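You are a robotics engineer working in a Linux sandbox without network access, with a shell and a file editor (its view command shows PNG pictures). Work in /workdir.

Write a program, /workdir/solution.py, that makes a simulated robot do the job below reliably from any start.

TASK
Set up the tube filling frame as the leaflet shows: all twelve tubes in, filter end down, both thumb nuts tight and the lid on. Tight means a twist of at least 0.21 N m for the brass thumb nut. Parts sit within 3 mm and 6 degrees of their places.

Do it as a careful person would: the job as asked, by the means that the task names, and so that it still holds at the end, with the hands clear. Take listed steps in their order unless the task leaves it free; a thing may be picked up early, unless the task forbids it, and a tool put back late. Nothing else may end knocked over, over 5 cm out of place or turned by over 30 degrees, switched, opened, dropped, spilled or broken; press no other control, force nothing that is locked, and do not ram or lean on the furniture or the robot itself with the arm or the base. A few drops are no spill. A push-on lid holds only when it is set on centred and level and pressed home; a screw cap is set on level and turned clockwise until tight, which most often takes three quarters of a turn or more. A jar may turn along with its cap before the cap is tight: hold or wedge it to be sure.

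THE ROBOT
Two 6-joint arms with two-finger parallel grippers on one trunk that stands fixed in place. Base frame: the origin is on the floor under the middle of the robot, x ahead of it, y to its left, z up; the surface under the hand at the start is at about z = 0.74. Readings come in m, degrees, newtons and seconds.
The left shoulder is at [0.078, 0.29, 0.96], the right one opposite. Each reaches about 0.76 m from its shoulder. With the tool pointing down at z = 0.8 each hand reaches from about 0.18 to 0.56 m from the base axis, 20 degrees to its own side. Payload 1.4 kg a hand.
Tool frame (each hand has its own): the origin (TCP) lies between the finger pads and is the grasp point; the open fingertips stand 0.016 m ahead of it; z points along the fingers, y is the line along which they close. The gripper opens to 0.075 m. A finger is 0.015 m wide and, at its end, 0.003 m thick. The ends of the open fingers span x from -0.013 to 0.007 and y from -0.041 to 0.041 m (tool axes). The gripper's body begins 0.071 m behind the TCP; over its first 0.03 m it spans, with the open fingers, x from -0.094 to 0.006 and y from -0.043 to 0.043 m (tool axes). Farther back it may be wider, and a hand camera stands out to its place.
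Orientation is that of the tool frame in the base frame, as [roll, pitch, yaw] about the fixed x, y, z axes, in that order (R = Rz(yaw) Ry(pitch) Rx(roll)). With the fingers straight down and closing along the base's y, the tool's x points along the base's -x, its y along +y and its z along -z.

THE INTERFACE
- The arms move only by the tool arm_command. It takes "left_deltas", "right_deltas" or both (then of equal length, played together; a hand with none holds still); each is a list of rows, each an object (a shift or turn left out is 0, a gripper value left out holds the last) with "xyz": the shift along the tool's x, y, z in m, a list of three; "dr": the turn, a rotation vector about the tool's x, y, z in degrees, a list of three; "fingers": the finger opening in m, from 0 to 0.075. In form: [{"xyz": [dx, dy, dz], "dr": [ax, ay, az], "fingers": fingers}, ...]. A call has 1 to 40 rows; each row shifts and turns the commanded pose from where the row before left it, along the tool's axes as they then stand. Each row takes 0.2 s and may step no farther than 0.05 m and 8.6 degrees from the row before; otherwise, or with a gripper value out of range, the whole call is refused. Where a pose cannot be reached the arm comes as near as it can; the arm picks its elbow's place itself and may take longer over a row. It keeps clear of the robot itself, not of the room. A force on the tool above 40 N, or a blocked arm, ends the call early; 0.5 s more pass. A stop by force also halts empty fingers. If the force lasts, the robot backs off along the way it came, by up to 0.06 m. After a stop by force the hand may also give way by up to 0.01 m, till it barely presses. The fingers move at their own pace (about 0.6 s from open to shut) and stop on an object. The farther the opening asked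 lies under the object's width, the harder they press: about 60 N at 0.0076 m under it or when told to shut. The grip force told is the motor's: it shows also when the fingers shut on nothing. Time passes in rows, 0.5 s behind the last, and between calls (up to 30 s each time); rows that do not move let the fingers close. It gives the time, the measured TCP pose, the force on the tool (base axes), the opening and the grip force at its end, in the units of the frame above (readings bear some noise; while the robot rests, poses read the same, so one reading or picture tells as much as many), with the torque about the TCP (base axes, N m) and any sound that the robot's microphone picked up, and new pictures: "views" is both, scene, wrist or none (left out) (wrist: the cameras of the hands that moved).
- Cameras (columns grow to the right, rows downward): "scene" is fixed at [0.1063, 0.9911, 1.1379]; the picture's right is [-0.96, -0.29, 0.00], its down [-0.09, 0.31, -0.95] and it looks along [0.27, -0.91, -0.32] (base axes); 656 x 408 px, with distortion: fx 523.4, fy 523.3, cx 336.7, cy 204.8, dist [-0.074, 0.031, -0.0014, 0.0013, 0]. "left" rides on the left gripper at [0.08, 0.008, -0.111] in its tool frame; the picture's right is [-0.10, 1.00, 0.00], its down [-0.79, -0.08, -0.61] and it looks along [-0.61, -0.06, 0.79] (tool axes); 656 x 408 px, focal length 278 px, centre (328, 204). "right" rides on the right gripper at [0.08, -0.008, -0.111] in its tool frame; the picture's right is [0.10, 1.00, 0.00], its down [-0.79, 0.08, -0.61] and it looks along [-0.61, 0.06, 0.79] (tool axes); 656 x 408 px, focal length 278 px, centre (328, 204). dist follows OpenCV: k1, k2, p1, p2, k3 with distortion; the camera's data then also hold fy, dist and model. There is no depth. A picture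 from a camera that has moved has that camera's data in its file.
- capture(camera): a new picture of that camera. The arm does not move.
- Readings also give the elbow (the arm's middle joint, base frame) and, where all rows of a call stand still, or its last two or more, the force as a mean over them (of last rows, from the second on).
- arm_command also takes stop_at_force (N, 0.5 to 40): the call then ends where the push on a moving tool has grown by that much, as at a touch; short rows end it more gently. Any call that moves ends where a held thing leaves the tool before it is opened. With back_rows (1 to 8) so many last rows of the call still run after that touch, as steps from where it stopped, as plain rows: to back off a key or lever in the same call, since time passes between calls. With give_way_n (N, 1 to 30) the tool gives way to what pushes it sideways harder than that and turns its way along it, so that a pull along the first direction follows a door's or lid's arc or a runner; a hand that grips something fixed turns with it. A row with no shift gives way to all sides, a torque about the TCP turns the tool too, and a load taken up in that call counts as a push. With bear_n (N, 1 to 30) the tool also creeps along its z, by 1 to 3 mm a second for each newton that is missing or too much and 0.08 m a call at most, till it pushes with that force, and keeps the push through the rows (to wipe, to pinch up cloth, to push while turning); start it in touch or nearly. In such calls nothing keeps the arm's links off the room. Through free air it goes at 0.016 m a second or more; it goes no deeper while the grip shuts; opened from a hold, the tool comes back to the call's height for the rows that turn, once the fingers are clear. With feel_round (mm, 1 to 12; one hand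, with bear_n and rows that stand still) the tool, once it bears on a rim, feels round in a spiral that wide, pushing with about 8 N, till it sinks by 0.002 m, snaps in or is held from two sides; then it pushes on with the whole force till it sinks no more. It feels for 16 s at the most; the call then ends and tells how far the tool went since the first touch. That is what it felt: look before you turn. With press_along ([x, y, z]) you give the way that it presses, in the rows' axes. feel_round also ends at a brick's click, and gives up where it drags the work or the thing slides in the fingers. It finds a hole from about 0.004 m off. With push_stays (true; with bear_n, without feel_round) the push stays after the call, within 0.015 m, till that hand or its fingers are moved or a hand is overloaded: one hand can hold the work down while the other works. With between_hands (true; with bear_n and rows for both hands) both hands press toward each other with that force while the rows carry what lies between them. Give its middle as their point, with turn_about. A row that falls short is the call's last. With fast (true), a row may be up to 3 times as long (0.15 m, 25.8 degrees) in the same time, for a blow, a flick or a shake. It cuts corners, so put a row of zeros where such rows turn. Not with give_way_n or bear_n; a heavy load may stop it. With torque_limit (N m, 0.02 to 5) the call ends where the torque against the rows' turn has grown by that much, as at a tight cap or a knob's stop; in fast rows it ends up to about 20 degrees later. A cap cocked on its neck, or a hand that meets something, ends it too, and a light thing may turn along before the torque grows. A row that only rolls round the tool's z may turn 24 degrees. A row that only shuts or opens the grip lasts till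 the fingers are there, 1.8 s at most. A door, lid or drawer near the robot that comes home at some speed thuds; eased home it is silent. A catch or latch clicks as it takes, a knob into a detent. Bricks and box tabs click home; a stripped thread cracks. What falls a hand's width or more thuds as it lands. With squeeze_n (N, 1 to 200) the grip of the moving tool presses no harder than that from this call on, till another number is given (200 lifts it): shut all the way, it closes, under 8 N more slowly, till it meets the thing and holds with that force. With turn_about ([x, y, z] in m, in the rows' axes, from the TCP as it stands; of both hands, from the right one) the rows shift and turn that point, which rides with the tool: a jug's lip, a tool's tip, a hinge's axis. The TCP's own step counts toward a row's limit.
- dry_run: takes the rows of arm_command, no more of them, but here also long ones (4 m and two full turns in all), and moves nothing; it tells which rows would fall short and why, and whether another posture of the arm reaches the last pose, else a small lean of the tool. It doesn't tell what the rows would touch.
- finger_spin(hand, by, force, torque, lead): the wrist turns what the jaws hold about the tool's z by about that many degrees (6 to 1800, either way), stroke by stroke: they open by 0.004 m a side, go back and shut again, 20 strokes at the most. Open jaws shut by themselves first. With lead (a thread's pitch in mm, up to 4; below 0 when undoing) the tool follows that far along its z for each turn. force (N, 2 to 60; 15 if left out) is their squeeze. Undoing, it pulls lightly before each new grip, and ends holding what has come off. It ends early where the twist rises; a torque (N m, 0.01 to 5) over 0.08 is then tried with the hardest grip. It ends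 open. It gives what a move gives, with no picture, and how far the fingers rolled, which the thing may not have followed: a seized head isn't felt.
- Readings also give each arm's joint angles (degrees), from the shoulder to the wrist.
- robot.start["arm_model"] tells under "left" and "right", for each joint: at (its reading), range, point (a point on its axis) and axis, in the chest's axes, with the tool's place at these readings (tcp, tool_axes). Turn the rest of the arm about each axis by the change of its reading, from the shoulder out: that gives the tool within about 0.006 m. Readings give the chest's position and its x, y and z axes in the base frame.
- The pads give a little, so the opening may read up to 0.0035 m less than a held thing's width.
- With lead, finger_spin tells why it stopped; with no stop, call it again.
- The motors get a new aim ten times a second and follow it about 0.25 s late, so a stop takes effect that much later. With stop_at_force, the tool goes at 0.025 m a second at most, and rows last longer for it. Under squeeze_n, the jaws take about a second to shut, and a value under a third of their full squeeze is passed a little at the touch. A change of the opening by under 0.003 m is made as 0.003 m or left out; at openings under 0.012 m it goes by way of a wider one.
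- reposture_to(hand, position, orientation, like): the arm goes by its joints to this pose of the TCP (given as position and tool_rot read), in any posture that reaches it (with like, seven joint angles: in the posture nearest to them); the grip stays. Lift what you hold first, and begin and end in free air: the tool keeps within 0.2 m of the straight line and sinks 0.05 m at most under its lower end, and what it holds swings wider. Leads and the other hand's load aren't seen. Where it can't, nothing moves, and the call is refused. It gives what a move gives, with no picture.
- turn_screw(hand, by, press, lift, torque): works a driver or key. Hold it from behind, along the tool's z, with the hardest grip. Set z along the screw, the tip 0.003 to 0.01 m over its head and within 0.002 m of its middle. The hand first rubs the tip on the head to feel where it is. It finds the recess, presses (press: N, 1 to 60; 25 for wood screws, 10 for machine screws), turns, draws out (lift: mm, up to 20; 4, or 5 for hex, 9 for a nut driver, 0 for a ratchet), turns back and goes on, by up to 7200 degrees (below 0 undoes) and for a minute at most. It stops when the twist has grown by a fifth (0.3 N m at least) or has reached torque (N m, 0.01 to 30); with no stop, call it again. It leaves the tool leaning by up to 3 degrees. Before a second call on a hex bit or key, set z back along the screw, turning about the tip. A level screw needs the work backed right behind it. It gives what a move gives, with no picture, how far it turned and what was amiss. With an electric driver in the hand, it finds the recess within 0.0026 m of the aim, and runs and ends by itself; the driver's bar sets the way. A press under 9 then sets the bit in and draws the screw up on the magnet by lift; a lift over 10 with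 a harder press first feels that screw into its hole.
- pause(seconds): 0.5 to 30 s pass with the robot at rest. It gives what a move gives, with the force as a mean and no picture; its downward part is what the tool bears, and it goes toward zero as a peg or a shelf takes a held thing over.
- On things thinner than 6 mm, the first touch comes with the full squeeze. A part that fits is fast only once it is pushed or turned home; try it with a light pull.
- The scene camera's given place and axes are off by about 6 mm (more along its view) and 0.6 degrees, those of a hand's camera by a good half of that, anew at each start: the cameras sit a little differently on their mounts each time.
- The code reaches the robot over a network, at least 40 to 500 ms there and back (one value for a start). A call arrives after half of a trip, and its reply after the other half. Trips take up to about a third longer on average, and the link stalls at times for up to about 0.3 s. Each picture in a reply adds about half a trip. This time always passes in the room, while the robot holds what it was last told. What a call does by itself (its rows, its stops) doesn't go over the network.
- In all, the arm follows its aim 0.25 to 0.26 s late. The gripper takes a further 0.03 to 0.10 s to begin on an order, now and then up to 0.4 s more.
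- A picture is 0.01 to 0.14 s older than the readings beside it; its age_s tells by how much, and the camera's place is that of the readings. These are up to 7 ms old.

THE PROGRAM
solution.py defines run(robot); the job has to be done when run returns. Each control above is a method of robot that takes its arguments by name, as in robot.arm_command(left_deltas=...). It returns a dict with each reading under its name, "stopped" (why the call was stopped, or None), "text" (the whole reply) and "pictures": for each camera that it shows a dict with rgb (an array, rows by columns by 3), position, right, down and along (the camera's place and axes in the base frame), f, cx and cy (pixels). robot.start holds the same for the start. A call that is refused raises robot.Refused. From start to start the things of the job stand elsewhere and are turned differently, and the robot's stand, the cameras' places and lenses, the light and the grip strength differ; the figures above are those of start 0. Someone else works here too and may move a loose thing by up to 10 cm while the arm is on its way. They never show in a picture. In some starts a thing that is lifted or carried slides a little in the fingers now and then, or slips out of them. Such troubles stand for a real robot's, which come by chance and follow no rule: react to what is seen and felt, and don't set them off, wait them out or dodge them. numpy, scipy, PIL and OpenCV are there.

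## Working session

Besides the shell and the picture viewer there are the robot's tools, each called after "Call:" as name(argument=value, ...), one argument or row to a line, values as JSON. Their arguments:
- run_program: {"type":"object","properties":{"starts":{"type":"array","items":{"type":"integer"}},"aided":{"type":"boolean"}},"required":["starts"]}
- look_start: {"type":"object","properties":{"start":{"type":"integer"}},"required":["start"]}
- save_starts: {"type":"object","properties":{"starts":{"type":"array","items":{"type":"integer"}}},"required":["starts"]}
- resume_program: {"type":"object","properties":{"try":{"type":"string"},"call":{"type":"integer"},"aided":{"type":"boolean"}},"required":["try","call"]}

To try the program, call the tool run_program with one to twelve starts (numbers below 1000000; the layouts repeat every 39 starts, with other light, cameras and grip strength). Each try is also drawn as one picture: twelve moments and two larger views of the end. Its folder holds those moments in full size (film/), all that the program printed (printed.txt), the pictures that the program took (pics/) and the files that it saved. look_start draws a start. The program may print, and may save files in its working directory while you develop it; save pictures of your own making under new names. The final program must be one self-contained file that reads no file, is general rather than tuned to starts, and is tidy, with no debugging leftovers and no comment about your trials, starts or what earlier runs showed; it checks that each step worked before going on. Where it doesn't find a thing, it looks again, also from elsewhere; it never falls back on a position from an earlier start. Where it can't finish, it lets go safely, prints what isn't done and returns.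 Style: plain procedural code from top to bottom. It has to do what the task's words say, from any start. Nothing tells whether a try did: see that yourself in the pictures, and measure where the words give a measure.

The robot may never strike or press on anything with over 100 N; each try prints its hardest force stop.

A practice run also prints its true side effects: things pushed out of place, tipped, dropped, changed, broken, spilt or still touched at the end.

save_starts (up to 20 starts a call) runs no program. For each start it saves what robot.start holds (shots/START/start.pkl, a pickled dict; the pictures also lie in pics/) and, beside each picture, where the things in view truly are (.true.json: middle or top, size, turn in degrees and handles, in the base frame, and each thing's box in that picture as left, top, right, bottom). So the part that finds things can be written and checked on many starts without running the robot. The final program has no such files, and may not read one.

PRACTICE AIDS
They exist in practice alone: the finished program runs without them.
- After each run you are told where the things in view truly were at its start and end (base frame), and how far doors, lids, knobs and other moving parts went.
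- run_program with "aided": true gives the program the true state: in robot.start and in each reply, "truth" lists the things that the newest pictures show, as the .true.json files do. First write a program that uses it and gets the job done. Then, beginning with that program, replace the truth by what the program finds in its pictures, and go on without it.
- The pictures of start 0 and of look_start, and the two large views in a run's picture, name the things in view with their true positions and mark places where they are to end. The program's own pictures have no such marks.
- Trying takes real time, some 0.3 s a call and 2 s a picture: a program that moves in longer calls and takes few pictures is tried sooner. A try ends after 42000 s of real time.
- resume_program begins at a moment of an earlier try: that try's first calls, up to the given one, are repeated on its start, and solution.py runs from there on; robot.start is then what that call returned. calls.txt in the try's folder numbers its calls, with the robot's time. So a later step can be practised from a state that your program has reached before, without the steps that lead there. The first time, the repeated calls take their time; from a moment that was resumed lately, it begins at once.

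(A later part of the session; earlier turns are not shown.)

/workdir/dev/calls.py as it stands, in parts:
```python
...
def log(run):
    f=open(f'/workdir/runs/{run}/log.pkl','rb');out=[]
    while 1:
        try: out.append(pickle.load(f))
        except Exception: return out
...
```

```bash
cd /workdir; cat src/f_watch.py src/g_job.py src/h_end.py
```

```text
# ---------------------------------------------------------------- keeping track of the parts

SURE = 0.6


def rest_poses(name):
    """The ways a part can lie on the table, the proper one first."""
    return [np.eye(4)]


def refit(view, name, deviations, needed=0.66):
    """Fit a part that may have shifted a little."""
    before = remember()
    loosen(name, deviations)
    if (fit(view, name, needed, search=True) or 0) >= needed:
        return True
    S.update(before)
    return False


def observe(view):
    """Correct the filter by a picture. Notes which parts it shows in their places, and which it should have shown."""
    for name in children("left") + children("right"):
        loosen(name, spread(0.25, 0.25))
    shares = fit_all(view)
    note_camera(view)
    for name, share in shares.items():
        if share is None or share >= SURE:
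            continue
        pose = where(name)
        if S["parent"][name] in SIDE:
            shares[name] = float(refit(view, name, spread(4, 4)))
        elif S["parent"][name] is None and length(pose[:3, 3] - view["camera"][:3, 3]) < 520:
            if refit(view, name, on_table(3, 4)) or share < 0.4 and detect([view], name, resting(name), pose[:2, 3], 130):
                shares.update({member: fit(view, member) for member in family(name)})
            elif share < 0.35:
                S["doubted"].add(name)
    view["shown"] = {name for name, share in shares.items() if share is not None and share >= SURE}
    view["hidden"] = {name for name, share in shares.items() if share is None}
    S["doubted"] -= view["shown"]
    return view


def resting(name):
    """How a part on the table lies, without its place and heading."""
    pose = where(name)
    return min(rest_poses(name), key=lambda rest: length(rest[2, :3] - pose[2, :3]))


def viewpoint(hand, points, owners=()):
    """A free pose from which this hand's camera has these points near and in plain sight, and its cost."""
    random, maps, count = S["random"], obstacles(), 1500
    centre, shoulder = points.mean(0), SHOULDER[hand][:3, 3]
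    azimuth = np.arctan2(*(centre - shoulder)[1::-1]) / DEG
    poses = pointing(0, 0, 0, azimuth + random.uniform(-85, 85, count), random.uniform(-25, 40, count))
    cameras = poses @ S["mount"][hand]
    rays = unit(np.c_[random.uniform((-0.8, -0.55), (0.8, -0.12), (count, 2)), np.ones(count)])
    distances = random.uniform(200, 520, count)
    poses[:, :3, 3] = centre - apply(cameras, (rays * distances[:, None])[:, None])[:, 0]
    local = apply(inverse(poses @ S["mount"][hand]), points)
    right, down = (local[..., :2] / np.maximum(local[..., 2:], 1)).transpose(2, 0, 1)
    framed = (abs(right) < 1.1) & (down > -0.68) & (down < np.minimum(0.7 * abs(right) - 0.1, 0.4))
    angles = true_joints(hand, poses)
    costs = distances / 100 + 8 * (1 - framed.mean(1)) + pose_costs(hand, poses) + 0.3 * length(angles - angles_now(hand))
    chosen = np.argsort(costs)[:400]
    chosen = chosen[(costs[chosen] < IMPOSSIBLE) & (arm_gap(hand, angles[chosen]) > 75)]
    chosen = chosen[crowding(hand, angles[chosen], hand_points(0), maps, 2) == 0][:40]
    centres, found = balls(OTHER[hand], angles_now(OTHER[hand])), [(np.inf, None)]
    for i in chosen:
        camera = poses[i] @ S["mount"][hand]
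        sight = np.linspace(camera[:3, 3], points, 15)[:-2]
        covered = (length(sight[:, :, None] - centres) < 0.8 * BALL_RADII).any((0, 2))
        faces = occluders(camera)
        faces = [each[~np.isin(faces[2] // 10, [PARTS.index(name) for name in owners])] for each in faces]
        covered |= hidden(faces, local[i], np.full(len(points), -1))
        found.append((costs[i] + 8 * covered.mean() + random.uniform(0, 0.7), poses[i]))
    return min(found, key=lambda each: each[0])


def look_at(points, owners=(), hands=SIDE):
    """Take a picture of some points with the free hand that sees them better."""
    options = [(*viewpoint(hand, points, owners), hand) for hand in hands if not children(hand)]
    _, pose, hand = min(options, key=lambda option: option[0])
    if pose is None:
        raise RuntimeError("no place to look from")
    return observe(travel(hand, pose, 0, look=True))


def look_at_part(name, hands=SIDE):
    return look_at(apply(where(name), part_points(name)[::11]), family(name), hands)


def forget(name):
    for member in family(name)[::-1]:
        S["last"][member] = where(member)[:3, 3]
        del S["pose"][member], S["parent"][member]
        S["doubted"].discard(member)


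def search(name):
    """Find a part that isn't where it was thought to be: near its last place first, then all over the table."""
    centre, views = S["last"].get(name, np.array([480.0, 50, 0])), []
    for radius in (60, 110, 110, 160, 220, 300, 700, 700, 700, 700, 700, 700):
        spots = GRID[::10, ::10][(S["inland"][::10, ::10] > 0)]
        spots = spots[length(spots[:, :2] - centre[:2]) < max(radius, length(spots[:, :2] - centre[:2]).min() + 60)]
        middle = spots[S["random"].integers(len(spots))] if radius > 150 else spots.mean(0)
        views = views[-5:] + [look_at(spots[length(spots - middle) < 120])]
        for rest in rest_poses(name):
            if len(views) > 1 and detect(views, name, rest, centre[:2], radius + 60):
                S["doubted"].discard(name)
                return
    raise RuntimeError(f"the {kind(name)} is nowhere to be seen")


def locate(name):
    """Make sure of where a part on the table is."""
    for _ in range(2):
        if name in look_at_part(name)["shown"]:
            return
    if children(name):
        S["last"][name] = where(name)[:3, 3]
    else:
        forget(name)
    search(name)


def clear_doubts():
    for name in missing():
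        search(name)
    while S["doubted"]:
        locate(S["doubted"].pop())


# ---------------------------------------------------------------- handling

SQUEEZE = {"base": 200, "pad": 200, "block": 200, "tray": 200, "tube": 4, "sleeve": 20, "nut": 20, "lid": 20}


def make_room(hand, poses):
    """Park the other hand if it is near these poses."""
    angles = true_joints(hand, np.array(poses))
    if arm_gap(hand, np.vstack([line(angles_now(hand), angles[0]), angles])).min() < 100:
        park(OTHER[hand])


def approach(hand, name, offset, opening):
    """Go over a pose given on a part, and look. Gives whether the part is still as it was thought to be."""
    expected, root = where(name), S["parent"][name] or name
    make_room(hand, [expected @ offset])
    view = observe(travel(hand, above(hand, expected @ offset, opening), opening, look=True))
    if not view["shown"] & {name, root}:
        locate(root)
    points = part_points(name)
    return length(apply(where(name), points) - apply(expected, points)).max() < 8


def come_down(hand, goal, within=1.2, heights=(12,)):
    travel(hand, shift(0, 0, heights[0]) @ goal)
    for height, lower in zip(heights, heights[1:] + (0,)):
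        settle(hand, shift(0, 0, height) @ goal, within=within)
        slide(hand, shift(0, 0, lower) @ goal, 6, rest=2)


def grip(hand, name):
    """Shut the fingers, and check by their opening that the part is between them."""
    set_fingers(hand, 0, 6, squeeze_n=SQUEEZE[kind(name)])
    if not -4.5 < S["opening"][hand] - WIDTH[kind(name)] < 3:
        gap = S["opening"][hand]
        set_fingers(hand, OPENING[kind(name)], 4)
        raise RuntimeError(f"the fingers met {gap:.0f} mm instead of the {kind(name)}")


def pick(hand, name, grasp):
    """Take a part and lift it clear. Gives whether it was still there to be taken."""
    if not approach(hand, name, grasp, OPENING[kind(name)]):
        return False
    come_down(hand, where(name) @ grasp, heights=(30, 8) if kind(name) in ("tube", "sleeve") else (14,))
    grip(hand, name)
    held = inverse(tool(hand)) @ where(name)
    held[1, 3] -= (held @ grasp)[1, 3]
    lean = abs(np.arcsin(grasp[2, 1])) / DEG
    set_pose(name, hand, tool(hand) @ held, spread((1, 1, 1 + lean), (1, 0.7 + lean / 4, 1)), tool(hand))
    slide(hand, shift(0, 0, 30 if kind(name) == "tube" else 15) @ tool(hand), 8, afresh=MASS[kind(name)] > 0.1)
    check_hold(hand, name, travel(hand, above(hand, tool(hand), S["opening"][hand]), look=True))
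    return True


def check_hold(hand, name, view):
    observe(view)
    if S["opening"][hand] < WIDTH[kind(name)] - 5 or name not in view["shown"] | view["hidden"]:
        raise RuntimeError(f"the {kind(name)} doesn't sit in the hand as it should")
    return view


def let_go(hand, name, parent, pose, deviations):
    """Open the fingers, draw back, and look whether the part is at this pose."""
    set_fingers(hand, OPENING[kind(name)] - 3 * (kind(name) == "tube"), 4)
    set_pose(name, parent, pose, deviations)
    view = observe(travel(hand, above(hand, tool(hand), S["opening"][hand]), look=True))
    for _ in range(2):
        if name not in view["shown"]:
            view = look_at_part(name)
    if name not in view["shown"]:
        forget(name)
        raise RuntimeError(f"the {kind(name)} isn't where it was let go")


def put_on_table(hand, name, onward, keep_clear=None):
    _, _, _, spot = stage_plan(name, {hand: (inverse(S["pose"][name])[None], np.zeros(1))}, onward, keep_clear)
    if spot is None:
        raise RuntimeError(f"no room to set the {kind(name)} down")
    goal = spot @ inverse(S["pose"][name])
    make_room(hand, [goal])
    check_hold(hand, name, travel(hand, above(hand, goal, S["opening"][hand]), look=True))
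    goal = spot @ inverse(S["pose"][name])
    come_down(hand, shift(0, 0, -1.5) @ goal, 1.5)
    pose = where(name)
    let_go(hand, name, None, flat(pose[0, 3], pose[1, 3], heading(pose)), on_table(2, 2))


def hole_points(name):
    """The points of a part that have to meet a post or a hole."""
    return np.array([(x, 0.0, 0.0) for x in (POSTS if name in LONG_PARTS else (0,))])


def seat_errors(name, seat):
    """How far a held part's hole points are from its seat: sideways and upward."""
    misses = apply(where(name), hole_points(name)) - apply(where(SEATS[kind(name)][0]) @ seat, hole_points(name))
    return length(misses[:, :2]).max(), misses[:, 2].max()


def line_up(hand, name, seat, height, nudge=(0, 0)):
    """Bring a held part over its seat, by pictures."""
    support = SEATS[kind(name)][0]
    for attempt in range(5):
        goal = shift(*nudge, height) @ where(support) @ seat @ inverse(S["pose"][name])
        settle(hand, goal, S["pose"][name][:3, 3], 0.6, 0.5 if name in LONG_PARTS else 1.5)
        check_hold(hand, name, picture(hand))
        if name in LONG_PARTS and attempt == 0:
            watch_over(hand, name)
        if seat_errors(name, inverse(where(support)) @ shift(*nudge) @ where(support) @ seat)[0] < 0.9:
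            return


def watch_over(hand, name):
    """Look at a held part and the posts with the other hand."""
    points = apply(where("base"), [(x, 0, z) for x in POSTS for z in (60, 100, 140, 165)])
    if "base" not in look_at(points, ("base", name), [OTHER[hand]])["shown"]:
        locate("base")


def thread(hand, name, seat):
    """Start a held part onto its posts or into its hole; where it stands on the edge, lift it and try beside."""
    support, _, _, depth = SEATS[kind(name)]
    for attempt in range(9):
        angle = 2.4 * attempt
        line_up(hand, name, seat, depth + 4, 0.55 * np.sqrt(max(attempt - 1, 0)) * np.array([np.cos(angle), np.sin(angle)]))
        start = tool(hand)
        slide(hand, shift(0, 0, depth - 8 - seat_errors(name, seat)[1]) @ start, 2.5, rest=2)
        loosen(name, spread(1, 2))
        check_hold(hand, name, picture(hand))
        sideways, height = seat_errors(name, seat)
        if sideways < 3 and height < depth - 4:
            return
        slide(hand, shift(0, 0, depth + 6 - height) @ tool(hand), 4, afresh=True)
    raise RuntimeError(f"the {kind(name)} doesn't go onto its place")


def put_in_frame(hand, name):
    """Seat a held part. Gives False if this hold doesn't allow it."""
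    support, _, _, depth = SEATS[kind(name)]
    costs, drops = seat_costs(hand, name, seat_poses(name), inverse(S["pose"][name])[None], obstacles())
    if costs.min() >= IMPOSSIBLE:
        return False
    place, _, spin = best(costs)
    seat, drop = free_seats(name)[place] @ symmetries(name)[spin], drops[best(costs)]

    def goal(height):
        return shift(0, 0, height) @ where(support) @ seat @ inverse(S["pose"][name])

    make_room(hand, [goal(0), goal(depth)])
    view = check_hold(hand, name, travel(hand, above(hand, goal(depth + 8), S["opening"][hand]), look=True))
    if not view["shown"] & {"base", support} and name not in LONG_PARTS:
        watch_over(hand, name)
    travel(hand, goal(depth + 8))
    thread(hand, name, seat)
    slide(hand, shift(0, 0, drop - 1 - seat_errors(name, seat)[1]) @ tool(hand), 7)
    let_go(hand, name, support, where(support) @ seat, spread((0.3, 0.3, 0.3), (0.4, 0.4, 1.5)))
    return True


def tow(name, post, way, path):
    """Tow a flat part by a fingertip in its post hole, or the base by its post."""
    start, end = tow_ends(post, path)
    _, hand, hold = tow_hold(name, start, end, obstacles(family(name)))
    if hand is None:
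        raise RuntimeError(f"no hand can tow the {kind(name)}")
    hold = inverse(where(name)) @ hold
    make_room(hand, [shift(*(end - start)) @ where(name) @ hold])
    if not approach(hand, name, shift(0, 0, 6) @ hold, OPENING["base"] * (name == "base")):
        return
    begin_at = where(name) @ hold
    if name == "base":
        come_down(hand, begin_at)
        grip(hand, name)
        haul(hand, shift(*(end - start)) @ tool(hand))
    else:
        come_down(hand, shift(*-way) @ begin_at, 0.6)
        slide(hand, shift(0, 0, -4 - 9 * length(begin_at[:2, 2])) @ tool(hand), 3)
        slide(hand, shift(*(end - start + 5 * way)) @ tool(hand), 9)
        slide(hand, shift(0, 0, 22) @ tool(hand), 6, afresh=True)
    set_pose(name, None, flat(*path[-1]), on_table(8, 14))
    view = observe(travel(hand, above(hand, tool(hand), S["opening"][hand]), look=True))
    if name not in view["shown"]:
        locate(name)


def haul(hand, goal):
    """With a post in the fingers, ease that end of the base off the table and walk it to a pose."""
    start, weight = tool(hand), [(6, (0, 0, 0), 1.1)]
    joints = S["joints"][hand]
    bias = S["aim"][hand] - S["slack"][hand] - joints - gravity_torques(hand, joints, weight) / STIFFNESS
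    drive(hand, np.tile(joints, (7, 1)), bias)
    distance = length(goal[:3, 3] - start[:3, 3])
    for _ in range(int(distance / 20) + 8):
        left = (goal[:3, 3] - tool(hand)[:3, 3]) @ unit(goal[:3, 3] - start[:3, 3])
        if left < 5 or length(S["reply"][hand + "_contact_force"]) > 30:
            break
        share = min(1, 1 - (left - 25) / distance)
        slide(hand, shift(*(share * (goal - start)[:2, 3]), 3) @ start, 8, rest=0)
    slide(hand, shift(0, 0, start[2, 3] - tool(hand)[2, 3]) @ tool(hand), 8, rest=0)
    drive(hand, np.tile(S["joints"][hand], (7, 1)), np.zeros(6))
    set_fingers(hand, OPENING["base"], 4)


def tow_or_clear(name, moves, blockers):
    """Take the first step of a plan of tows: set aside what is in its way, else tow."""
    if not blockers:
        return tow(name, *moves[0])
    other = blockers[0]
    keep_clear = swept(name, moves, 60 if name == "base" else 25)
    onward = onward_costs(other) if name != "base" else {hand: GRASPS[kind(other)][2] for hand in SIDE}
    _, hand, grasp = relay_plan(other, onward, keep_clear)
    if hand is None:
        raise RuntimeError(f"the {kind(other)} can't be set aside")
    if pick(hand, other, grasp):
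        put_on_table(hand, other, onward, keep_clear)


def station_base():
    """One step toward having the base where the hands can work on it. Gives whether it is there."""
    moves, blockers = tow_plan("base", station_costs, lambda pose, maps: 0)
    if moves:
        tow_or_clear("base", moves, blockers)
    return not moves


def advance(name):
    """One step toward having a part in the frame. Gives whether it is there."""
    hand = carrier(name)
    if hand:
        if not put_in_frame(hand, name):
            put_on_table(hand, name, onward_costs(name))
        return seated(name)
    cost, hand, grasp = direct_plan(name)
    if cost >= IMPOSSIBLE:
        _, hand, grasp = relay_plan(name, onward_costs(name))
    if hand:
        pick(hand, name, grasp)
    elif name in LONG_PARTS:
        moves, blockers = fetch_plan(name)
        if not moves:
            raise RuntimeError(f"the {name} is out of reach")
        tow_or_clear(name, moves, blockers)
    else:
        raise RuntimeError(f"the {kind(name)} is out of reach")
    return False


def recover():
    """After a mishap: give up what has left the fingers, and bring both hands into free air."""
    for hand in SIDE:
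        for name in children(hand):
            if S["opening"][hand] < WIDTH[kind(name)] - 5 or "left the tool" in (S["reply"]["stopped"] or ""):
                forget(name)
        travel(hand, above(hand, tool(hand), S["opening"][hand]))


def persist(step, *arguments):
    """Repeat a step till it tells that it is done, recovering from mishaps."""
    mishaps, shaken = 0, False
    for _ in range(24):
        try:
            if shaken:
                shaken = recover()
            clear_doubts()
            if step(*arguments):
                return
        except RuntimeError as mishap:
            print("Trying again:", mishap)
            mishaps, shaken = mishaps + 1, True
            if mishaps > 4:
                raise
    raise RuntimeError("the work doesn't come to an end")


def next_tube():
    shoulder = SHOULDER[nearer_hand("rack")][:3, 3]
    return min((name for name in TUBES if not seated(name)), key=lambda name: length(where(name)[:3, 3] - shoulder))


# ---------------------------------------------------------------- nuts, lid and the whole job

NUT_HOME, PITCH, STROKE_OPENING, TWIST = 134, 2, 39, 0.3


def stroke_plan(name):
    """The longest clockwise turn that a hand can give a nut: its cost, the hand, and the tool's poses about the nut."""
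    maps, centre, plans = obstacles([name]), shift(*where(name)[:3, 3]), [(np.inf, None, None)]
    for hand, tilt in itertools.product(SIDE, (0, 8, 16, 25, 35)):
        azimuth = np.arctan2(*(centre - SHOULDER[hand])[1::-1, 3])
        tools = turn(2, azimuth + np.arange(100, -101, -5) * DEG) @ gripping(0, 16.5, 0, tilt)
        good = ((pose_costs(hand, centre @ tools, STROKE_OPENING, maps) < IMPOSSIBLE)
                & (joint_room(hand, true_joints(hand, centre @ tools)) > 3 * DEG))
        longest = max(np.split(np.arange(len(good)), np.flatnonzero(~good)), key=len)[1:]
        if len(longest) > 6:
            plans.append((30 / len(longest) + tilt / 40, hand, tools[longest]))
    return min(plans, key=lambda plan: plan[0])


def stroke(hand, name, tools):
    """Grip a nut and turn it. Gives whether the twist stopped the hand."""
    def sweep(some):
        return [np.vstack([angles_now(hand), true_joints(hand, shift(*where(name)[:3, 3]) @ some)])]

    settle(hand, shift(*where(name)[:3, 3]) @ tools[0], within=1)
    grip(hand, name)
    tight, start = False, tool(hand)
    try:
        follow(hand, sweep(tools[1:]), torque_limit=TWIST)
    except RuntimeError:
        tight = "torque" in (S["reply"]["stopped"] or "")
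    set_fingers(hand, STROKE_OPENING, 3)
    turned = (heading(start) - heading(tool(hand)) + 0.5) % (2 * np.pi) - 0.5
    S["pose"][name][2, 3] = max(NUT_HOME, S["pose"][name][2, 3] - PITCH * turned / (2 * np.pi))
    loosen(name, spread(0, (0, 0, 0.7)))
    observe(follow(hand, sweep(tools[max(0, int(turned / (5 * DEG)) - 1)::-1]), look=True, rest=2))
    return tight


def tighten(name):
    """Screw a nut down. Gives whether it is tight on the tray."""
    _, hand, tools = stroke_plan(name)
    if hand is None:
        raise RuntimeError("no hand can turn the nut")
    first = shift(*where(name)[:3, 3]) @ tools[0]
    make_room(hand, shift(*where(name)[:3, 3]) @ tools)
    if not approach(hand, name, inverse(where(name)) @ first, STROKE_OPENING):
        return False
    come_down(hand, shift(*where(name)[:3, 3]) @ tools[0])
    for _ in range(4 + 5 * 72 // len(tools)):
        if stroke(hand, name, tools) and S["pose"][name][2, 3] < NUT_HOME + 1.5:
            travel(hand, above(hand, tool(hand), STROKE_OPENING))
            return True
    raise RuntimeError("the nut doesn't come tight")


def assemble(done):
    """Do the leaflet's steps, and note each one that is done."""
    if "survey" not in done:
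        survey()
        done.append("survey")
    for step in STEPS[len(done):]:
        if step == "base":
            persist(station_base)
        elif step.startswith("tight"):
            persist(tighten, step[6:])
        else:
            persist(advance, next_tube() if kind(step) == "tube" else step)
        done.append(step)


STEPS = ["survey", "base", "pad", "block"] + TUBES + SLEEVES + ["tray"] + NUTS + ["tight " + n for n in NUTS] + ["lid"]


def run(robot):
    begin(robot)
    done = []
    try:
        assemble(done)
    except RuntimeError as mishap:
        print("Giving up:", mishap, "- not done:", ", ".join(STEPS[len(done):]))
    for hand in SIDE:
        park(hand)
```

```bash
cd /workdir; cat dev/harness.py dev/build.py dev/calls.py dev/t19.py dev/t24.py dev/dbg.py; cat solution.py
```

```text
"""dev wrapper: logs calls, snapshots the state at each picture, traces functions"""
import pickle,shutil,time,sys,importlib.util,traceback,numpy as np,cv2,os,glob
np.set_printoptions(precision=1,suppress=True,linewidth=200)
TRUE={'filling frame base':'base','red rubber pad':'pad','white tube block':'block','black sleeve':'sleeve','cork-tipped tube':'tube','funnel tray':'tray','yellow lid':'lid','brass thumb nut':'nut','wooden tube rack':'rack'}
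class Proxy:
    def __init__(s,robot,m): s.r=robot;s.m=m;s.n=0;s.start=robot.start;s.Refused=robot.Refused;s.f=open('log.pkl','wb');s.t=0
    def __getattr__(s,k):
        def call(**a):
            r=getattr(s.r,k)(**a);s.n+=1;s.t=r.get('time_s',s.t)
            pickle.dump(dict(n=s.n,call=k,args=a,reply={x:y for x,y in r.items() if x not in('pictures','arm_model')},aim=dict(s.m.S['aim']),slack=dict(s.m.S['slack'])),s.f);s.f.flush()
            odd=[l for l in r.get('text','').split('\n') if l and not l.startswith(('left_','right_','chest','time_s','taken','truth','stops so far')) and 'joints allow' not in l and 'picture' not in l and 'camera' not in l]
            if odd: s.m.trace('  !',' | '.join(odd).replace('(the readings are from after the stop); the commanded pose is now the measured one','')[:200])
            return r
        return call
def state(m): 
    S=m.S;return {k:(S[k].astype(np.float32) if k=='cov' else S[k]) for k in S if k not in('robot','fits','ground','inland','chances','reply','views')}
def brief(a):
    if isinstance(a,np.ndarray):
        if a.shape==(4,4): return f'<{a[0,3]:.0f},{a[1,3]:.0f},{a[2,3]:.0f}>'
        return np.array2string(a,precision=1) if a.size<5 else f'#{len(a)}'
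    if isinstance(a,dict): return '{}' if 'shown' not in a else ''
    if isinstance(a,(list,tuple)): return '('+','.join(brief(x) for x in a[:4])+')'
    if callable(a): return getattr(a,'__name__','f')
    if isinstance(a,(float,np.floating)): return f'{a:.1f}'
    return str(a)
TRACED='persist pick put_in_frame put_on_table tow haul thread line_up let_go locate search tighten stroke watch_over recover grip forget detect tow_or_clear'.split()
def load(robot,src='/workdir/dev/main.py'):
    shutil.copy(src,'main_used.py');sp=importlib.util.spec_from_file_location('main','main_used.py');m=importlib.util.module_from_spec(sp);sp.loader.exec_module(m)
    P=Proxy(robot,m);tf=open('trace.txt','w');os.makedirs('snap',exist_ok=True);os.makedirs('ck',exist_ok=True);m.count=0;depth=[0]
    def trace(*a): print(f'c{P.n} p{m.count} t{P.t:.0f}',' '*depth[0],*a,file=tf,flush=True)
    m.trace=trace;mv=m.make_view
    def make_view(hand,pic):
        m.count+=1;cv2.imwrite(f'snap/{m.count:03d}.png',pic['rgb'][...,::-1])
        pickle.dump(dict(S=state(m),hand=hand,call=P.n,pic={k:v for k,v in pic.items() if k!='rgb'},truth=m.S['reply'].get('truth')),open(f'snap/{m.count:03d}.pkl','wb'))
        return mv(hand,pic)
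    m.make_view=make_view;mt=m.map_table
    def map_table(v):
        mt(v);np.savez_compressed('table.npz',**{k:m.S[k].astype(np.float16) for k in('ground','inland','chances')})
    m.map_table=map_table
    def wrap(name):
        f=getattr(m,name)
        def g(*a,**k):
            if name=='detect' and not m.S.get('surveyed'): return f(*a,**k)
            trace(name,*[brief(x) for x in a]);depth[0]+=1
            if name=='persist': m.S['surveyed']=1;pickle.dump(dict(S=state(m),done=list(m.done)),open(f'ck/{P.n}.pkl','wb'))
            try: r=f(*a,**k)
            except RuntimeError as e:
                if not getattr(e,'told',0): trace('RAISE',str(e)[:70]);e.told=1
                raise
            finally: depth[0]-=1
            if name in('grip','haul','stroke'): h=a[0];R=m.S['reply'];trace(' =',r,f"open {m.S['opening'][h]:.1f} grip {R[h+'_finger_force']} F",R[h+'_contact_force'],'T',R[h+'_torque'])
            if name=='detect': trace(' =',round(r,2))
            return r
        g.__name__=name;setattr(m,name,g)
    for n in TRACED:
        if hasattr(m,n): wrap(n)
    ob=m.observe
    def observe(v):
        r=ob(v);sh=lambda s:' '.join(sorted(n.replace(' ','').replace('tube','t').replace('sleeve','s') for n in s))
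        bad=set(m.S['pose'])-v['shown']-v['hidden'];held=''
        for h in m.SIDE:
            for n in m.children(h):
                held+=f" held {n} {'ok' if n in v['shown'] else 'hid' if n in v['hidden'] else 'BAD'} {brief(m.where(n)[:3,3])}"
        trace(' see',v['hand'][0],len(v['shown']),'bad:',sh(bad),held);return r
    m.observe=observe
    m.done=[]
    return m,P
def save(m,name='end.pkl'): pickle.dump(state(m),open(name,'wb'))
def restore(m,P,run,call):
    d=pickle.load(open(f'/workdir/runs/{run}/ck/{call}.pkl','rb'));m.S.clear();m.S.update(d['S']);m.S.update(robot=P,fits={},cov=m.S['cov'].astype(float))
    shutil.copy(f'/workdir/runs/{run}/table.npz','table.npz');m.S.update({k:v.astype(np.float32) for k,v in np.load('table.npz').items()})
    m.note_readings(P.start);m.done[:]=d['done'];P.n=call
def job(robot,upto=None,resume=None,before=None):
    m,P=load(robot)
    if resume: restore(m,P,*resume)
    else: m.begin(P)
    if upto: m.STEPS=m.STEPS[:m.STEPS.index(upto)+1]
    m.print=lambda *a:m.trace('PRINT',' '.join(map(str,a))[:50])
    try:
        if before: before(m,P)
        m.assemble(m.done)
    except RuntimeError as e: print('FAILED',e)
    except Exception: print(traceback.format_exc()[-900:])
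    save(m);print('done to',m.done[-1:],P.n,'calls',round(P.t),'s',round(time.process_time()),'cpu',sum('Trying' in l for l in open('trace.txt')),'retries')
    return m,P
import glob
src=''.join(open(f).read() for f in sorted(glob.glob('/workdir/src/[a-z]_*.py'))).rstrip()+'\n'
open('/workdir/dev/main.py','w').write(src)
"""python3 calls.py RUN FROM TO: per call true tool pose estimate is not stored; prints readings"""
import sys,pickle,numpy as np
np.set_printoptions(precision=1,suppress=True,linewidth=200)
def log(run):
    f=open(f'/workdir/runs/{run}/log.pkl','rb');out=[]
    while 1:
        try: out.append(pickle.load(f))
        except Exception: return out
if __name__=='__main__':
  for e in log(sys.argv[1]):
    if int(sys.argv[2])<=e['n']<=int(sys.argv[3]):
        a,r=e['args'],e['reply'];hs=[h for h in('left','right') if h+'_deltas' in a] or [a.get('camera') or a.get('hand')];h=hs[0];rows=a.get(h+'_deltas',[])
        if h+'_position' not in r: continue
        print(e['n'],h[0],len(rows),{k:v for k,v in a.items() if 'deltas' not in k and v!='none'} or '',np.array(r[h+'_position'])*1000-(0,0,740),np.array(r[h+'_tool_rot']).round(),'F',r[h+'_contact_force'],'T',r[h+'_torque'],'o%.1f'%(r[h+'_opening']*1000),r[h+'_finger_force'],(r['stopped'] or '')[:40])
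import sys
from dbg import *
run=sys.argv[1];ims=[];sc=float(sys.argv[2])
for a in sys.argv[3:]:
    n,*box=map(int,a.split(','));v=snap(run,n);m.observe(v);im=overlay(v,sc,label=str(n))
    if box: im=im[int(box[1]*sc):int(box[3]*sc),int(box[0]*sc):int(box[2]*sc)]
    ims.append(im)
mont(ims,2 if len(ims)>1 else 1,'/workdir/v/m.png')
"""t24 RUN a b: estimate minus truth after each picture"""
import sys
from dbg import *
from calls import log
from harness import TRUE
MID=dict(base=75.5,pad=4,block=15,tube=50,sleeve=35.5)
run=sys.argv[1];L={e['n']:e for e in log(run)}
def errs(truth,names):
    out=[]
    for n in names:
        p=m.apply(m.where(n),(0,0,MID[m.kind(n)]));T=[np.array(t['middle'])*1000-(0,0,740) for t in truth if TRUE.get(t['name'])==m.kind(n) and 'middle' in t]
        if T: d=min((p-t for t in T),key=m.length);out.append(f'{n} {d.round(1)}')
    return ' '.join(out)
if __name__=='__main__':
  for n in range(int(sys.argv[2]),int(sys.argv[3])+1):
    v=snap(run,n);d=pickle.load(open(f'/workdir/runs/{run}/snap/{n:03d}.pkl','rb'));tr=L[d['call']]['reply'].get('truth') or []
    held=m.children('left')+m.children('right');names=held+['base']+(['block'] if m.seated('block') else [])
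    a=errs(tr,held);m.observe(v)
    tilt=[m.where(h)[2,:2]/m.DEG for h in held]
    print(n,v['hand'][0],'pre',a,'| post',errs(tr,names),'tilt',*tilt)
import cv2,numpy as np,pickle,time
import main as m
from mont import mont
np.set_printoptions(precision=2,suppress=True,linewidth=170)
def overlay(view,sc=1,names=None,label=''):
    im=view['rgb'].astype(np.uint8)[...,::-1].copy()
    e=cv2.Canny(view['mask'].astype(np.uint8)*255,1,2)>0;im[e]=(255,255,0)
    if sc!=1: im=cv2.resize(im,None,fx=sc,fy=sc,interpolation=cv2.INTER_CUBIC)
    C=m.true_camera(view)[0];B=m.occluders(C)
    for n in names or m.S['pose']:
        L=m.outline(view,n,m.inverse(C)@m.where(n),B)
        if not len(L['pixels']): continue
        o,f=m.find_edges(view,L,2)
        for u,g in zip(L['pixels'],f&(abs(o)<1)): cv2.circle(im,tuple(np.int32(((u+.5)*sc-.5)*8)),6,(0,255,0) if g else (255,0,255),-1,cv2.LINE_AA,3)
    if label: cv2.putText(im,label,(4,im.shape[0]-8),0,.5,(0,255,255),1)
    return im
def planar(n):
    M=m.where(n);return np.r_[M[:3,3],np.degrees(m.heading(M))]
def loadstate(run,name='end.pkl'):
    d=pickle.load(open(f'/workdir/runs/{run}/{name}','rb'));st=d.get('S',d)
    m.S.clear();m.S.update(st);m.S['cov']=m.S['cov'].astype(float);m.S['fits']={};m.S['inland']=None
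    try: m.S.update({k:v.astype(np.float32) for k,v in np.load(f'/workdir/runs/{run}/table.npz').items()})
    except Exception: pass
    return d
def snap(run,n):
    d=loadstate(run,f'snap/{n:03d}.pkl');return m.make_view(d['hand'],dict(d['pic'],rgb=cv2.imread(f'/workdir/runs/{run}/snap/{n:03d}.png')[...,::-1]))
COL=dict(base=(200,90,40),pad=(40,40,220),block=(255,255,255),rack=(90,160,210),tube=(0,0,0),sleeve=(20,20,20),tray=(170,170,170),nut=(0,150,200),lid=(0,230,255))
def topview(label='',marks=()):
    g=m.S['ground'];im=np.dstack([np.clip(150-g*.4,0,255)]*3).astype(np.uint8);im[m.S['inland']>0]=(120,170,140)
    P=lambda p:((np.array(p)[...,:2]-m.GRID_CORNER)[...,::-1]/m.CELL).round().astype(np.int32)
    for n in sorted(m.S['pose'],key=lambda n:m.where(n)[2,3]):
        for pts in m.PART_POINTS[m.kind(n)]:
            h=cv2.convexHull(P(m.apply(m.where(n),pts)));cv2.fillConvexPoly(im,h,COL[m.kind(n)]);cv2.polylines(im,[h],True,(60,60,60),1)
    for h in m.SIDE:
        for r in (490,534,690): cv2.circle(im,P(m.SHOULDER[h][:3,3]),int(r/2),(255,255,0) if r<600 else (255,0,255),1)
    for n,pose,c in marks:
        cv2.polylines(im,[cv2.convexHull(P(m.apply(pose,m.PART_POINTS[m.kind(n)][0])))],True,c,1)
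    im=np.ascontiguousarray(im[::-1,::-1][20:420,50:750]);cv2.putText(im,str(label),(4,16),0,.55,(0,255,255),1);return im
import sys;sys.path.insert(0,'/workdir/dev')
import harness,os,numpy as np
def before(m,P):
    th=m.thread;S=m.S
    def thread(hand,name,seat):
        if m.kind(name)!='tube': return th(hand,name,seat)
        def err():
            return m.where(name)[:3,3]-(m.where('block')@seat)[:3,3]-(0,0,30)
        for k in range(32):
            v=k%4
            m.line_up(hand,name,seat,33.5);e0=err();p=S['pose'][name][:3,3];cam=(m.tool(hand)@S['mount'][hand])[:3,3]
            ray=m.where(name)[:3,3]-cam;ray/=-ray[2];rad=m.unit(ray*(1,1,0));tan=np.cross((0,0,1),rad);B=np.array([rad,tan,(0,0,1)])
            if v: 
                m.creep(hand,p,[-e0-ray*e0[2]]);e0=err()
                rows=[ray*(e0[2]+3)*x for x in(.33,.66,1)]
            else: rows=[np.array([0,0,-1])*(e0[2]+3)*x for x in(.33,.66,1)]
            m.creep(hand,p,rows);e1=err()
            if v>1:
                R=6*(v-1);a=np.arange(1,17)*np.pi/4;r=R*np.minimum(1,np.minimum(np.arange(1,17),15-np.arange(16))/3)
                m.creep(hand,p,np.c_[r*np.cos(a),r*np.sin(a),0*a])
            e2=err();m.creep(hand,p,[(0,0,-2.5),(0,0,-5)]);e3=err();F=S['reply'][hand+'_contact_force']
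            m.loosen(name,m.spread(1,1));m.observe(m.picture(hand));e4=err()
            m.trace('EXP',v,B@e0,B@e1,B@e2,B@e3,B@e4,F,'IN' if e4[2]<-5.5 else '--')
            m.slide(hand,m.shift(0,0,8-e4[2])@m.tool(hand),4,afresh=True);m.loosen(name,m.spread(1,1));m.observe(m.picture(hand))
        raise ValueError
    m.thread=thread
def run(robot):
    if int(os.getcwd().split('start')[1]) in (23,62,0): harness.job(robot,'tube 2',before=before)
    else: harness.job(robot,'block')
```

```bash
cd /workdir; wc -l runs/027_start1/trace.txt; cut -c1-150 runs/027_start1/trace.txt | head -120; cd dev; python3 -c "
from calls import log
L=log('027_start1')
for e in L[20:60]:
    if e['reply'].get('truth'):
        for t in e['reply']['truth'][:4]: print(t)
        break
else: print('none', list(L[30]['reply'].keys()))
"; ls /workdir/runs/027_start1 /workdir/runs/024_start23
```

```text
281 runs/027_start1/trace.txt
c17 p16 t61  persist station_base
c17 p16 t61   tow_or_clear base ((112,[-0.7 -0.7],#5)) ()
c17 p16 t61    tow base 112 [-0.7 -0.7] #5
c18 p17 t80      see r 15 bad: t10 
c21 p17 t85     grip right base
c22 p17 t87      = None open 7.6 grip 52.1 F [-0.4, 1.5, 5.0] T [-0.23, -0.01, -0.04]
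c22 p17 t87     haul right <262,110,85>
c30 p17 t101      = None open 31.7 grip 0.0 F [-0.3, -3.1, -1.0] T [-0.03, -0.05, 0.03]
c31 p18 t103      see r 13 bad: t1 t9 
c31 p18 t103  persist advance pad
c31 p18 t103   tow_or_clear pad ((112,[-0.7  0.7],#9)) ()
c31 p18 t103    tow pad 112 [-0.7  0.7] #9
c32 p19 t112      see l 3 bad: tray 
c44 p20 t132      see l 6 bad: tray 
c44 p20 t132   tow_or_clear pad ((112,[-0.9  0.5],#7)) ()
c44 p20 t132    tow pad 112 [-0.9  0.5] #7
c45 p21 t137      see l 1 bad: tray 
c45 p21 t137   tow_or_clear pad ((112,[-0.9  0.5],#7)) ()
c45 p21 t137    tow pad 112 [-0.9  0.5] #7
c46 p22 t141      see l 1 bad: tray 
c54 p23 t157      see l 2 bad: tray 
c54 p23 t157   tow_or_clear pad ((112,[-0.9  0.5],#7)) ()
c54 p23 t157    tow pad 112 [-0.9  0.5] #7
c55 p24 t161      see l 1 bad: tray 
c63 p25 t177      see l 1 bad: pad tray 
c63 p25 t177     locate pad
c64 p26 t179       see l 3 bad: tray 
c64 p26 t179   tow_or_clear pad ((-112,[-1.  0.],#15)) ()
c64 p26 t179    tow pad -112 [-1.  0.] #15
c66 p27 t189     detect ({}) tray <0,0,0> [ 699.7 -194.6] 130
c66 p27 t189      = 0
c66 p27 t189      see l 2 bad: tray 
c74 p28 t207     detect ({}) pad <0,0,0> [537.4 278.6] 130
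c74 p28 t207      = 0.99
c74 p28 t207      see l 6 bad:  
c74 p28 t207   tow_or_clear pad ((112,[-0.7  0.7],#9)) ()
c74 p28 t207    tow pad 112 [-0.7  0.7] #9
c75 p29 t212      see l 3 bad: tray 
c86 p30 t231      see l 6 bad: tray 
c86 p30 t231   tow_or_clear pad ((112,[-1.   0.3],#5)) ()
c86 p30 t231    tow pad 112 [-1.   0.3] #5
c87 p31 t236      see l 1 bad:  
c87 p31 t236   tow_or_clear pad ((112,[-1.   0.3],#5)) ()
c87 p31 t236    tow pad 112 [-1.   0.3] #5
c88 p32 t240      see l 1 bad:  
c98 p33 t257      see l 1 bad:  
c98 p33 t257   tow_or_clear pad ((112,[-1.   0.3],#5)) ()
c98 p33 t257    tow pad 112 [-1.   0.3] #5
c99 p34 t261      see l 1 bad:  
c111 p35 t279      see l 1 bad:  
c111 p35 t279   tow_or_clear pad ((112,[-0.7  0.7],#7)) ()
c111 p35 t279    tow pad 112 [-0.7  0.7] #7
c112 p36 t285      see l 4 bad: tray 
c119 p37 t300      see l 6 bad: tray 
c119 p37 t300   tow_or_clear pad ((112,[-0.9  0.5],#5)) ()
c119 p37 t300    tow pad 112 [-0.9  0.5] #5
c120 p38 t304      see l 2 bad: tray 
c132 p39 t322      see l 2 bad: tray 
c132 p39 t322   pick left pad <47,-0,19>
c134 p40 t327     see l 9 bad:  
c134 p40 t327    RAISE no free way for the left hand
c134 p40 t327   PRINT Trying again: no free way for the left hand
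c134 p40 t327   recover
c136 p40 t330   pick left pad <2,-0,19>
c137 p41 t332     see l 9 bad:  
c144 p41 t342    grip left pad
c145 p41 t344     = None open 52.7 grip 51.2 F [5.0, 0.9, 2.6] T [0.26, -0.07, 0.02]
c147 p42 t348     see l 6 bad: tray  held pad ok [579.8 311.3  94. ]
c147 p42 t348   put_in_frame left pad
c148 p43 t355     see l 5 bad:   held pad ok [380.2 116.8 176.9]
c149 p43 t357    thread left pad <0,0,16>
c149 p43 t357     line_up left pad <0,0,16> 139 [0. 0.]
c156 p44 t362       see l 5 bad:   held pad ok [378.7 113.9 154.3]
c156 p44 t362      watch_over left pad
c157 p45 t366        see r 13 bad: t10 t4 t5 t6 t7 t8 t9  held pad ok [365.6 113.7 157.5]
c160 p46 t370       see l 5 bad:   held pad ok [386.2 113.2 154.3]
c166 p47 t377       see l 5 bad:   held pad ok [379.1 113.4 154.4]
c171 p48 t381       see l 5 bad:   held pad ok [378.2 113.6 154.7]
c175 p49 t384       see l 5 bad:   held pad ok [377.8 113.8 154.7]
c177 p50 t387      see l 5 bad: t1  held pad ok [378.9 113.6 148.4]
c178 p50 t389     line_up left pad <0,0,16> 139 [-0.  0.]
c184 p51 t394       see l 5 bad: t1  held pad ok [377.  113.3 155.3]
c184 p51 t394      watch_over left pad
c185 p52 t398        see r 6 bad: t3 t5  held pad ok [372.6 121.5 154.4]
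c192 p53 t405       see l 5 bad:   held pad ok [379.5 106.8 154.4]
c199 p54 t412       see l 5 bad:   held pad ok [377.5 112.5 156.2]
c206 p55 t418       see l 5 bad:   held pad ok [379.3 112.3 156.2]
c213 p56 t424       see l 5 bad: t1  held pad ok [377.2 113.  154.9]
c215 p57 t427      see l 5 bad: t1  held pad ok [378.2 113.  148.2]
c216 p57 t429     line_up left pad <0,0,16> 139 [ 0.  -0.5]
c223 p58 t434       see l 5 bad: t1  held pad ok [376.9 113.9 154.4]
c223 p58 t434      watch_over left pad
c224 p59 t437        see r 8 bad: t1 t10 t4 t6 t8  held pad ok [362.8 117.  155.9]
c231 p60 t444       see l 5 bad:   held pad ok [384.2 110.6 153.9]
c234 p61 t446       see l 5 bad:   held pad ok [379.7 113.1 155.4]
c239 p62 t450       see l 5 bad:   held pad ok [377.9 113.5 154.7]
c241 p63 t451       see l 5 bad:   held pad ok [377.5 112.7 155.6]
c243 p64 t454      see l 5 bad: t1  held pad ok [376.7 113.3 148.3]
c244 p64 t456     line_up left pad <0,0,16> 139 [0.5 0.6]
c251 p65 t461       see l 5 bad: t1  held pad ok [377.2 113.  155.8]
c251 p65 t461      watch_over left pad
c252 p66 t464        see r 7 bad: t2 t3 t4 t5 t7 t8  held pad ok [375.8 113.2 157.4]
c259 p67 t469       see l 5 bad:   held pad ok [377.2 113.6 154.7]
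c261 p68 t472      see l 5 bad: t1  held pad ok [375.7 115.4 148.5]
c262 p68 t474     line_up left pad <0,0,16> 139 [-0.9 -0.2]
c266 p69 t477       see l 5 bad: t1  held pad ok [375.8 113.2 153.7]
c266 p69 t477      watch_over left pad
c267 p70 t481        see r 16 bad: t10 t8  held pad ok [375.1 113.6 155.2]
c272 p71 t485       see l 5 bad:   held pad ok [376.3 113.  155.2]
c274 p72 t488      see l 5 bad:   held pad ok [379.1 112.7 148.6]
c275 p72 t490     line_up left pad <0,0,16> 139 [ 0.9 -0.6]
c282 p73 t496       see l 5 bad:   held pad ok [378.2 112.9 154. ]
c282 p73 t496      watch_over left pad
c283 p74 t498        see r 7 bad: t3 t5  held pad ok [376.6 113.3 155.3]
c290 p75 t504       see l 5 bad: t1  held pad ok [375.8 113.6 151.7]
c293 p76 t506       see l 5 bad:   held pad ok [378.4 112.6 155.6]
c295 p77 t509      see l 5 bad:   held pad ok [379.9 113.2 148.8]
c296 p77 t511     line_up left pad <0,0,16> 139 [-0.3  1.2]
c300 p78 t514       see l 5 bad: t1  held pad ok [376.9 114.8 154.8]
c300 p78 t514      watch_over left pad
{'name': 'filling frame base', 'centre': [0.406, 0.12, 0.816], 'size': [0.27, 0.08, 0.151], 'yaw': -12.0, 'tilt': 0, 'foot_top_z': [0.74, 0.891]}
{'name': 'red rubber pad', 'centre': [0.622, 0.271, 0.744], 'size': [0.256, 0.056, 0.008], 'yaw': -90.0, 'tilt': 0, 'foot_top_z': [0.74, 0.748]}
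{'name': 'white tube block', 'centre': [0.449, 0.402, 0.755], 'size': [0.256, 0.056, 0.03], 'yaw': -99.0, 'tilt': 0, 'foot_top_z': [0.74, 0.77]}
{'name': 'cork-tipped tube', 'centre': [0.318, 0.404, 0.796], 'size': [0.008, 0.008, 0.1], 'yaw': -81.0, 'tilt': 0, 'foot_top_z': [0.746, 0.846]}
/workdir/runs/024_start23:
__pycache__
calls.txt
ck
end.pkl
film
film.png
log.pkl
main_used.py
pics
printed.txt
snap
solution.py
table.npz
trace.txt

/workdir/runs/027_start1:
__pycache__
calls.txt
ck
end.pkl
film
film.png
log.pkl
main_used.py
pics
printed.txt
snap
solution.py
table.npz
trace.txt
```

```bash
cd /workdir/dev; sed -i "s/t\['middle'\]/t['centre']/; s/'middle' in t/'centre' in t/" t24.py; python3 t24.py 027_start1 42 60; cat /workdir/runs/027_start1/printed.txt | tail -20
```

```text
42 l pre pad [-5.6 24.2  1.7] | post pad [-5.1 12.3 -1. ] base [-0.3 12.   0.2] tilt [-0.2  0.3]
43 l pre pad [ 8.2 11.1 -3. ] | post pad [11.2 11.8 -3.1] base [-0.3 12.   0.2] tilt [-0.3 -0.4]
44 l pre pad [11.2  9.8 -1.9] | post pad [12.8 10.9 -2.7] base [-0.4 12.   0.2] tilt [ 0.1 -0.4]
45 r pre pad [12.6 11.  -2.7] | post pad [-0.4 10.8  0.5] base [-1.1 12.1  0.2] tilt [0.4 1.4]
46 l pre pad [-0.9 11.9 -0.4] | post pad [ 8.2 12.  -2.8] base [-1.1 12.1  0.2] tilt [-0.6 -2.1]
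47 l pre pad [ 7.8 11.4 -2.2] | post pad [10.1 11.4 -2.6] base [-1.1 12.1  0.2] tilt [ 0.1 -0.2]
48 l pre pad [10.4 11.2 -3.1] | post pad [11.2 11.7 -3.3] base [-1.1 12.1  0.2] tilt [0.4 0.1]
49 l pre pad [11.  11.2 -3.1] | post pad [11.8 11.8 -3.3] base [-1.1 12.1  0.2] tilt [ 0.2 -0.1]
50 l pre pad [12.1 11.9 -3.8] | post pad [12.9 11.6 -2.6] base [-1.1 12.2  0.2] tilt [-0.  -0.7]
51 l pre pad [12.8 11.4 -1.6] | post pad [13.  11.4 -2.7] base [-1.1 12.1  0.2] tilt [0.  0.4]
52 r pre pad [12.8 11.4 -2.7] | post pad [ 8.6 19.5 -3.6] base [-1.2 12.1  0.2] tilt [0.4 1. ]
53 l pre pad [ 8.7 18.9 -3.3] | post pad [12.5 11.8 -2.6] base [-1.2 12.1  0.2] tilt [-0.4 -0.7]
54 l pre pad [12.8 11.8 -2.3] | post pad [13.5 11.5 -2.8] base [-1.2 12.1  0.2] tilt [0.1 0.5]
55 l pre pad [12.4 10.4 -2.9] | post pad [13.3 11.3 -2.8] base [-1.2 12.1  0.2] tilt [-0.5  0.1]
56 l pre pad [13.2 11.9 -3.2] | post pad [13.3 12.  -3.1] base [-1.2 12.1  0.2] tilt [ 0.3 -0. ]
57 l pre pad [13.6 12.6 -4.2] | post pad [14.2 12.  -2.8] base [-1.2 12.2  0.2] tilt [-0.   0.1]
58 l pre pad [13.3 11.  -2.9] | post pad [13.9 11.8 -3.6] base [-1.2 12.1  0.2] tilt [ 0.3 -0.5]
59 r pre pad [13.8 11.9 -3.7] | post pad [-0.2 15.  -2.1] base [-1.2 12.1  0.2] tilt [-0.1  0.3]
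60 l pre pad [ 1.4 16.2 -1.4] | post pad [10.2 12.5 -3.1] base [-1.2 12.1  0.2] tilt [ 0.3 -0.9]
FAILED no room to set the pad down
done to ['base'] 646 calls 910 s 77 cpu 5 retries
```

```bash
cd /workdir/dev; python3 t19.py 027_start1 1.3 44 45 46 50
```

```text
(no output)
```

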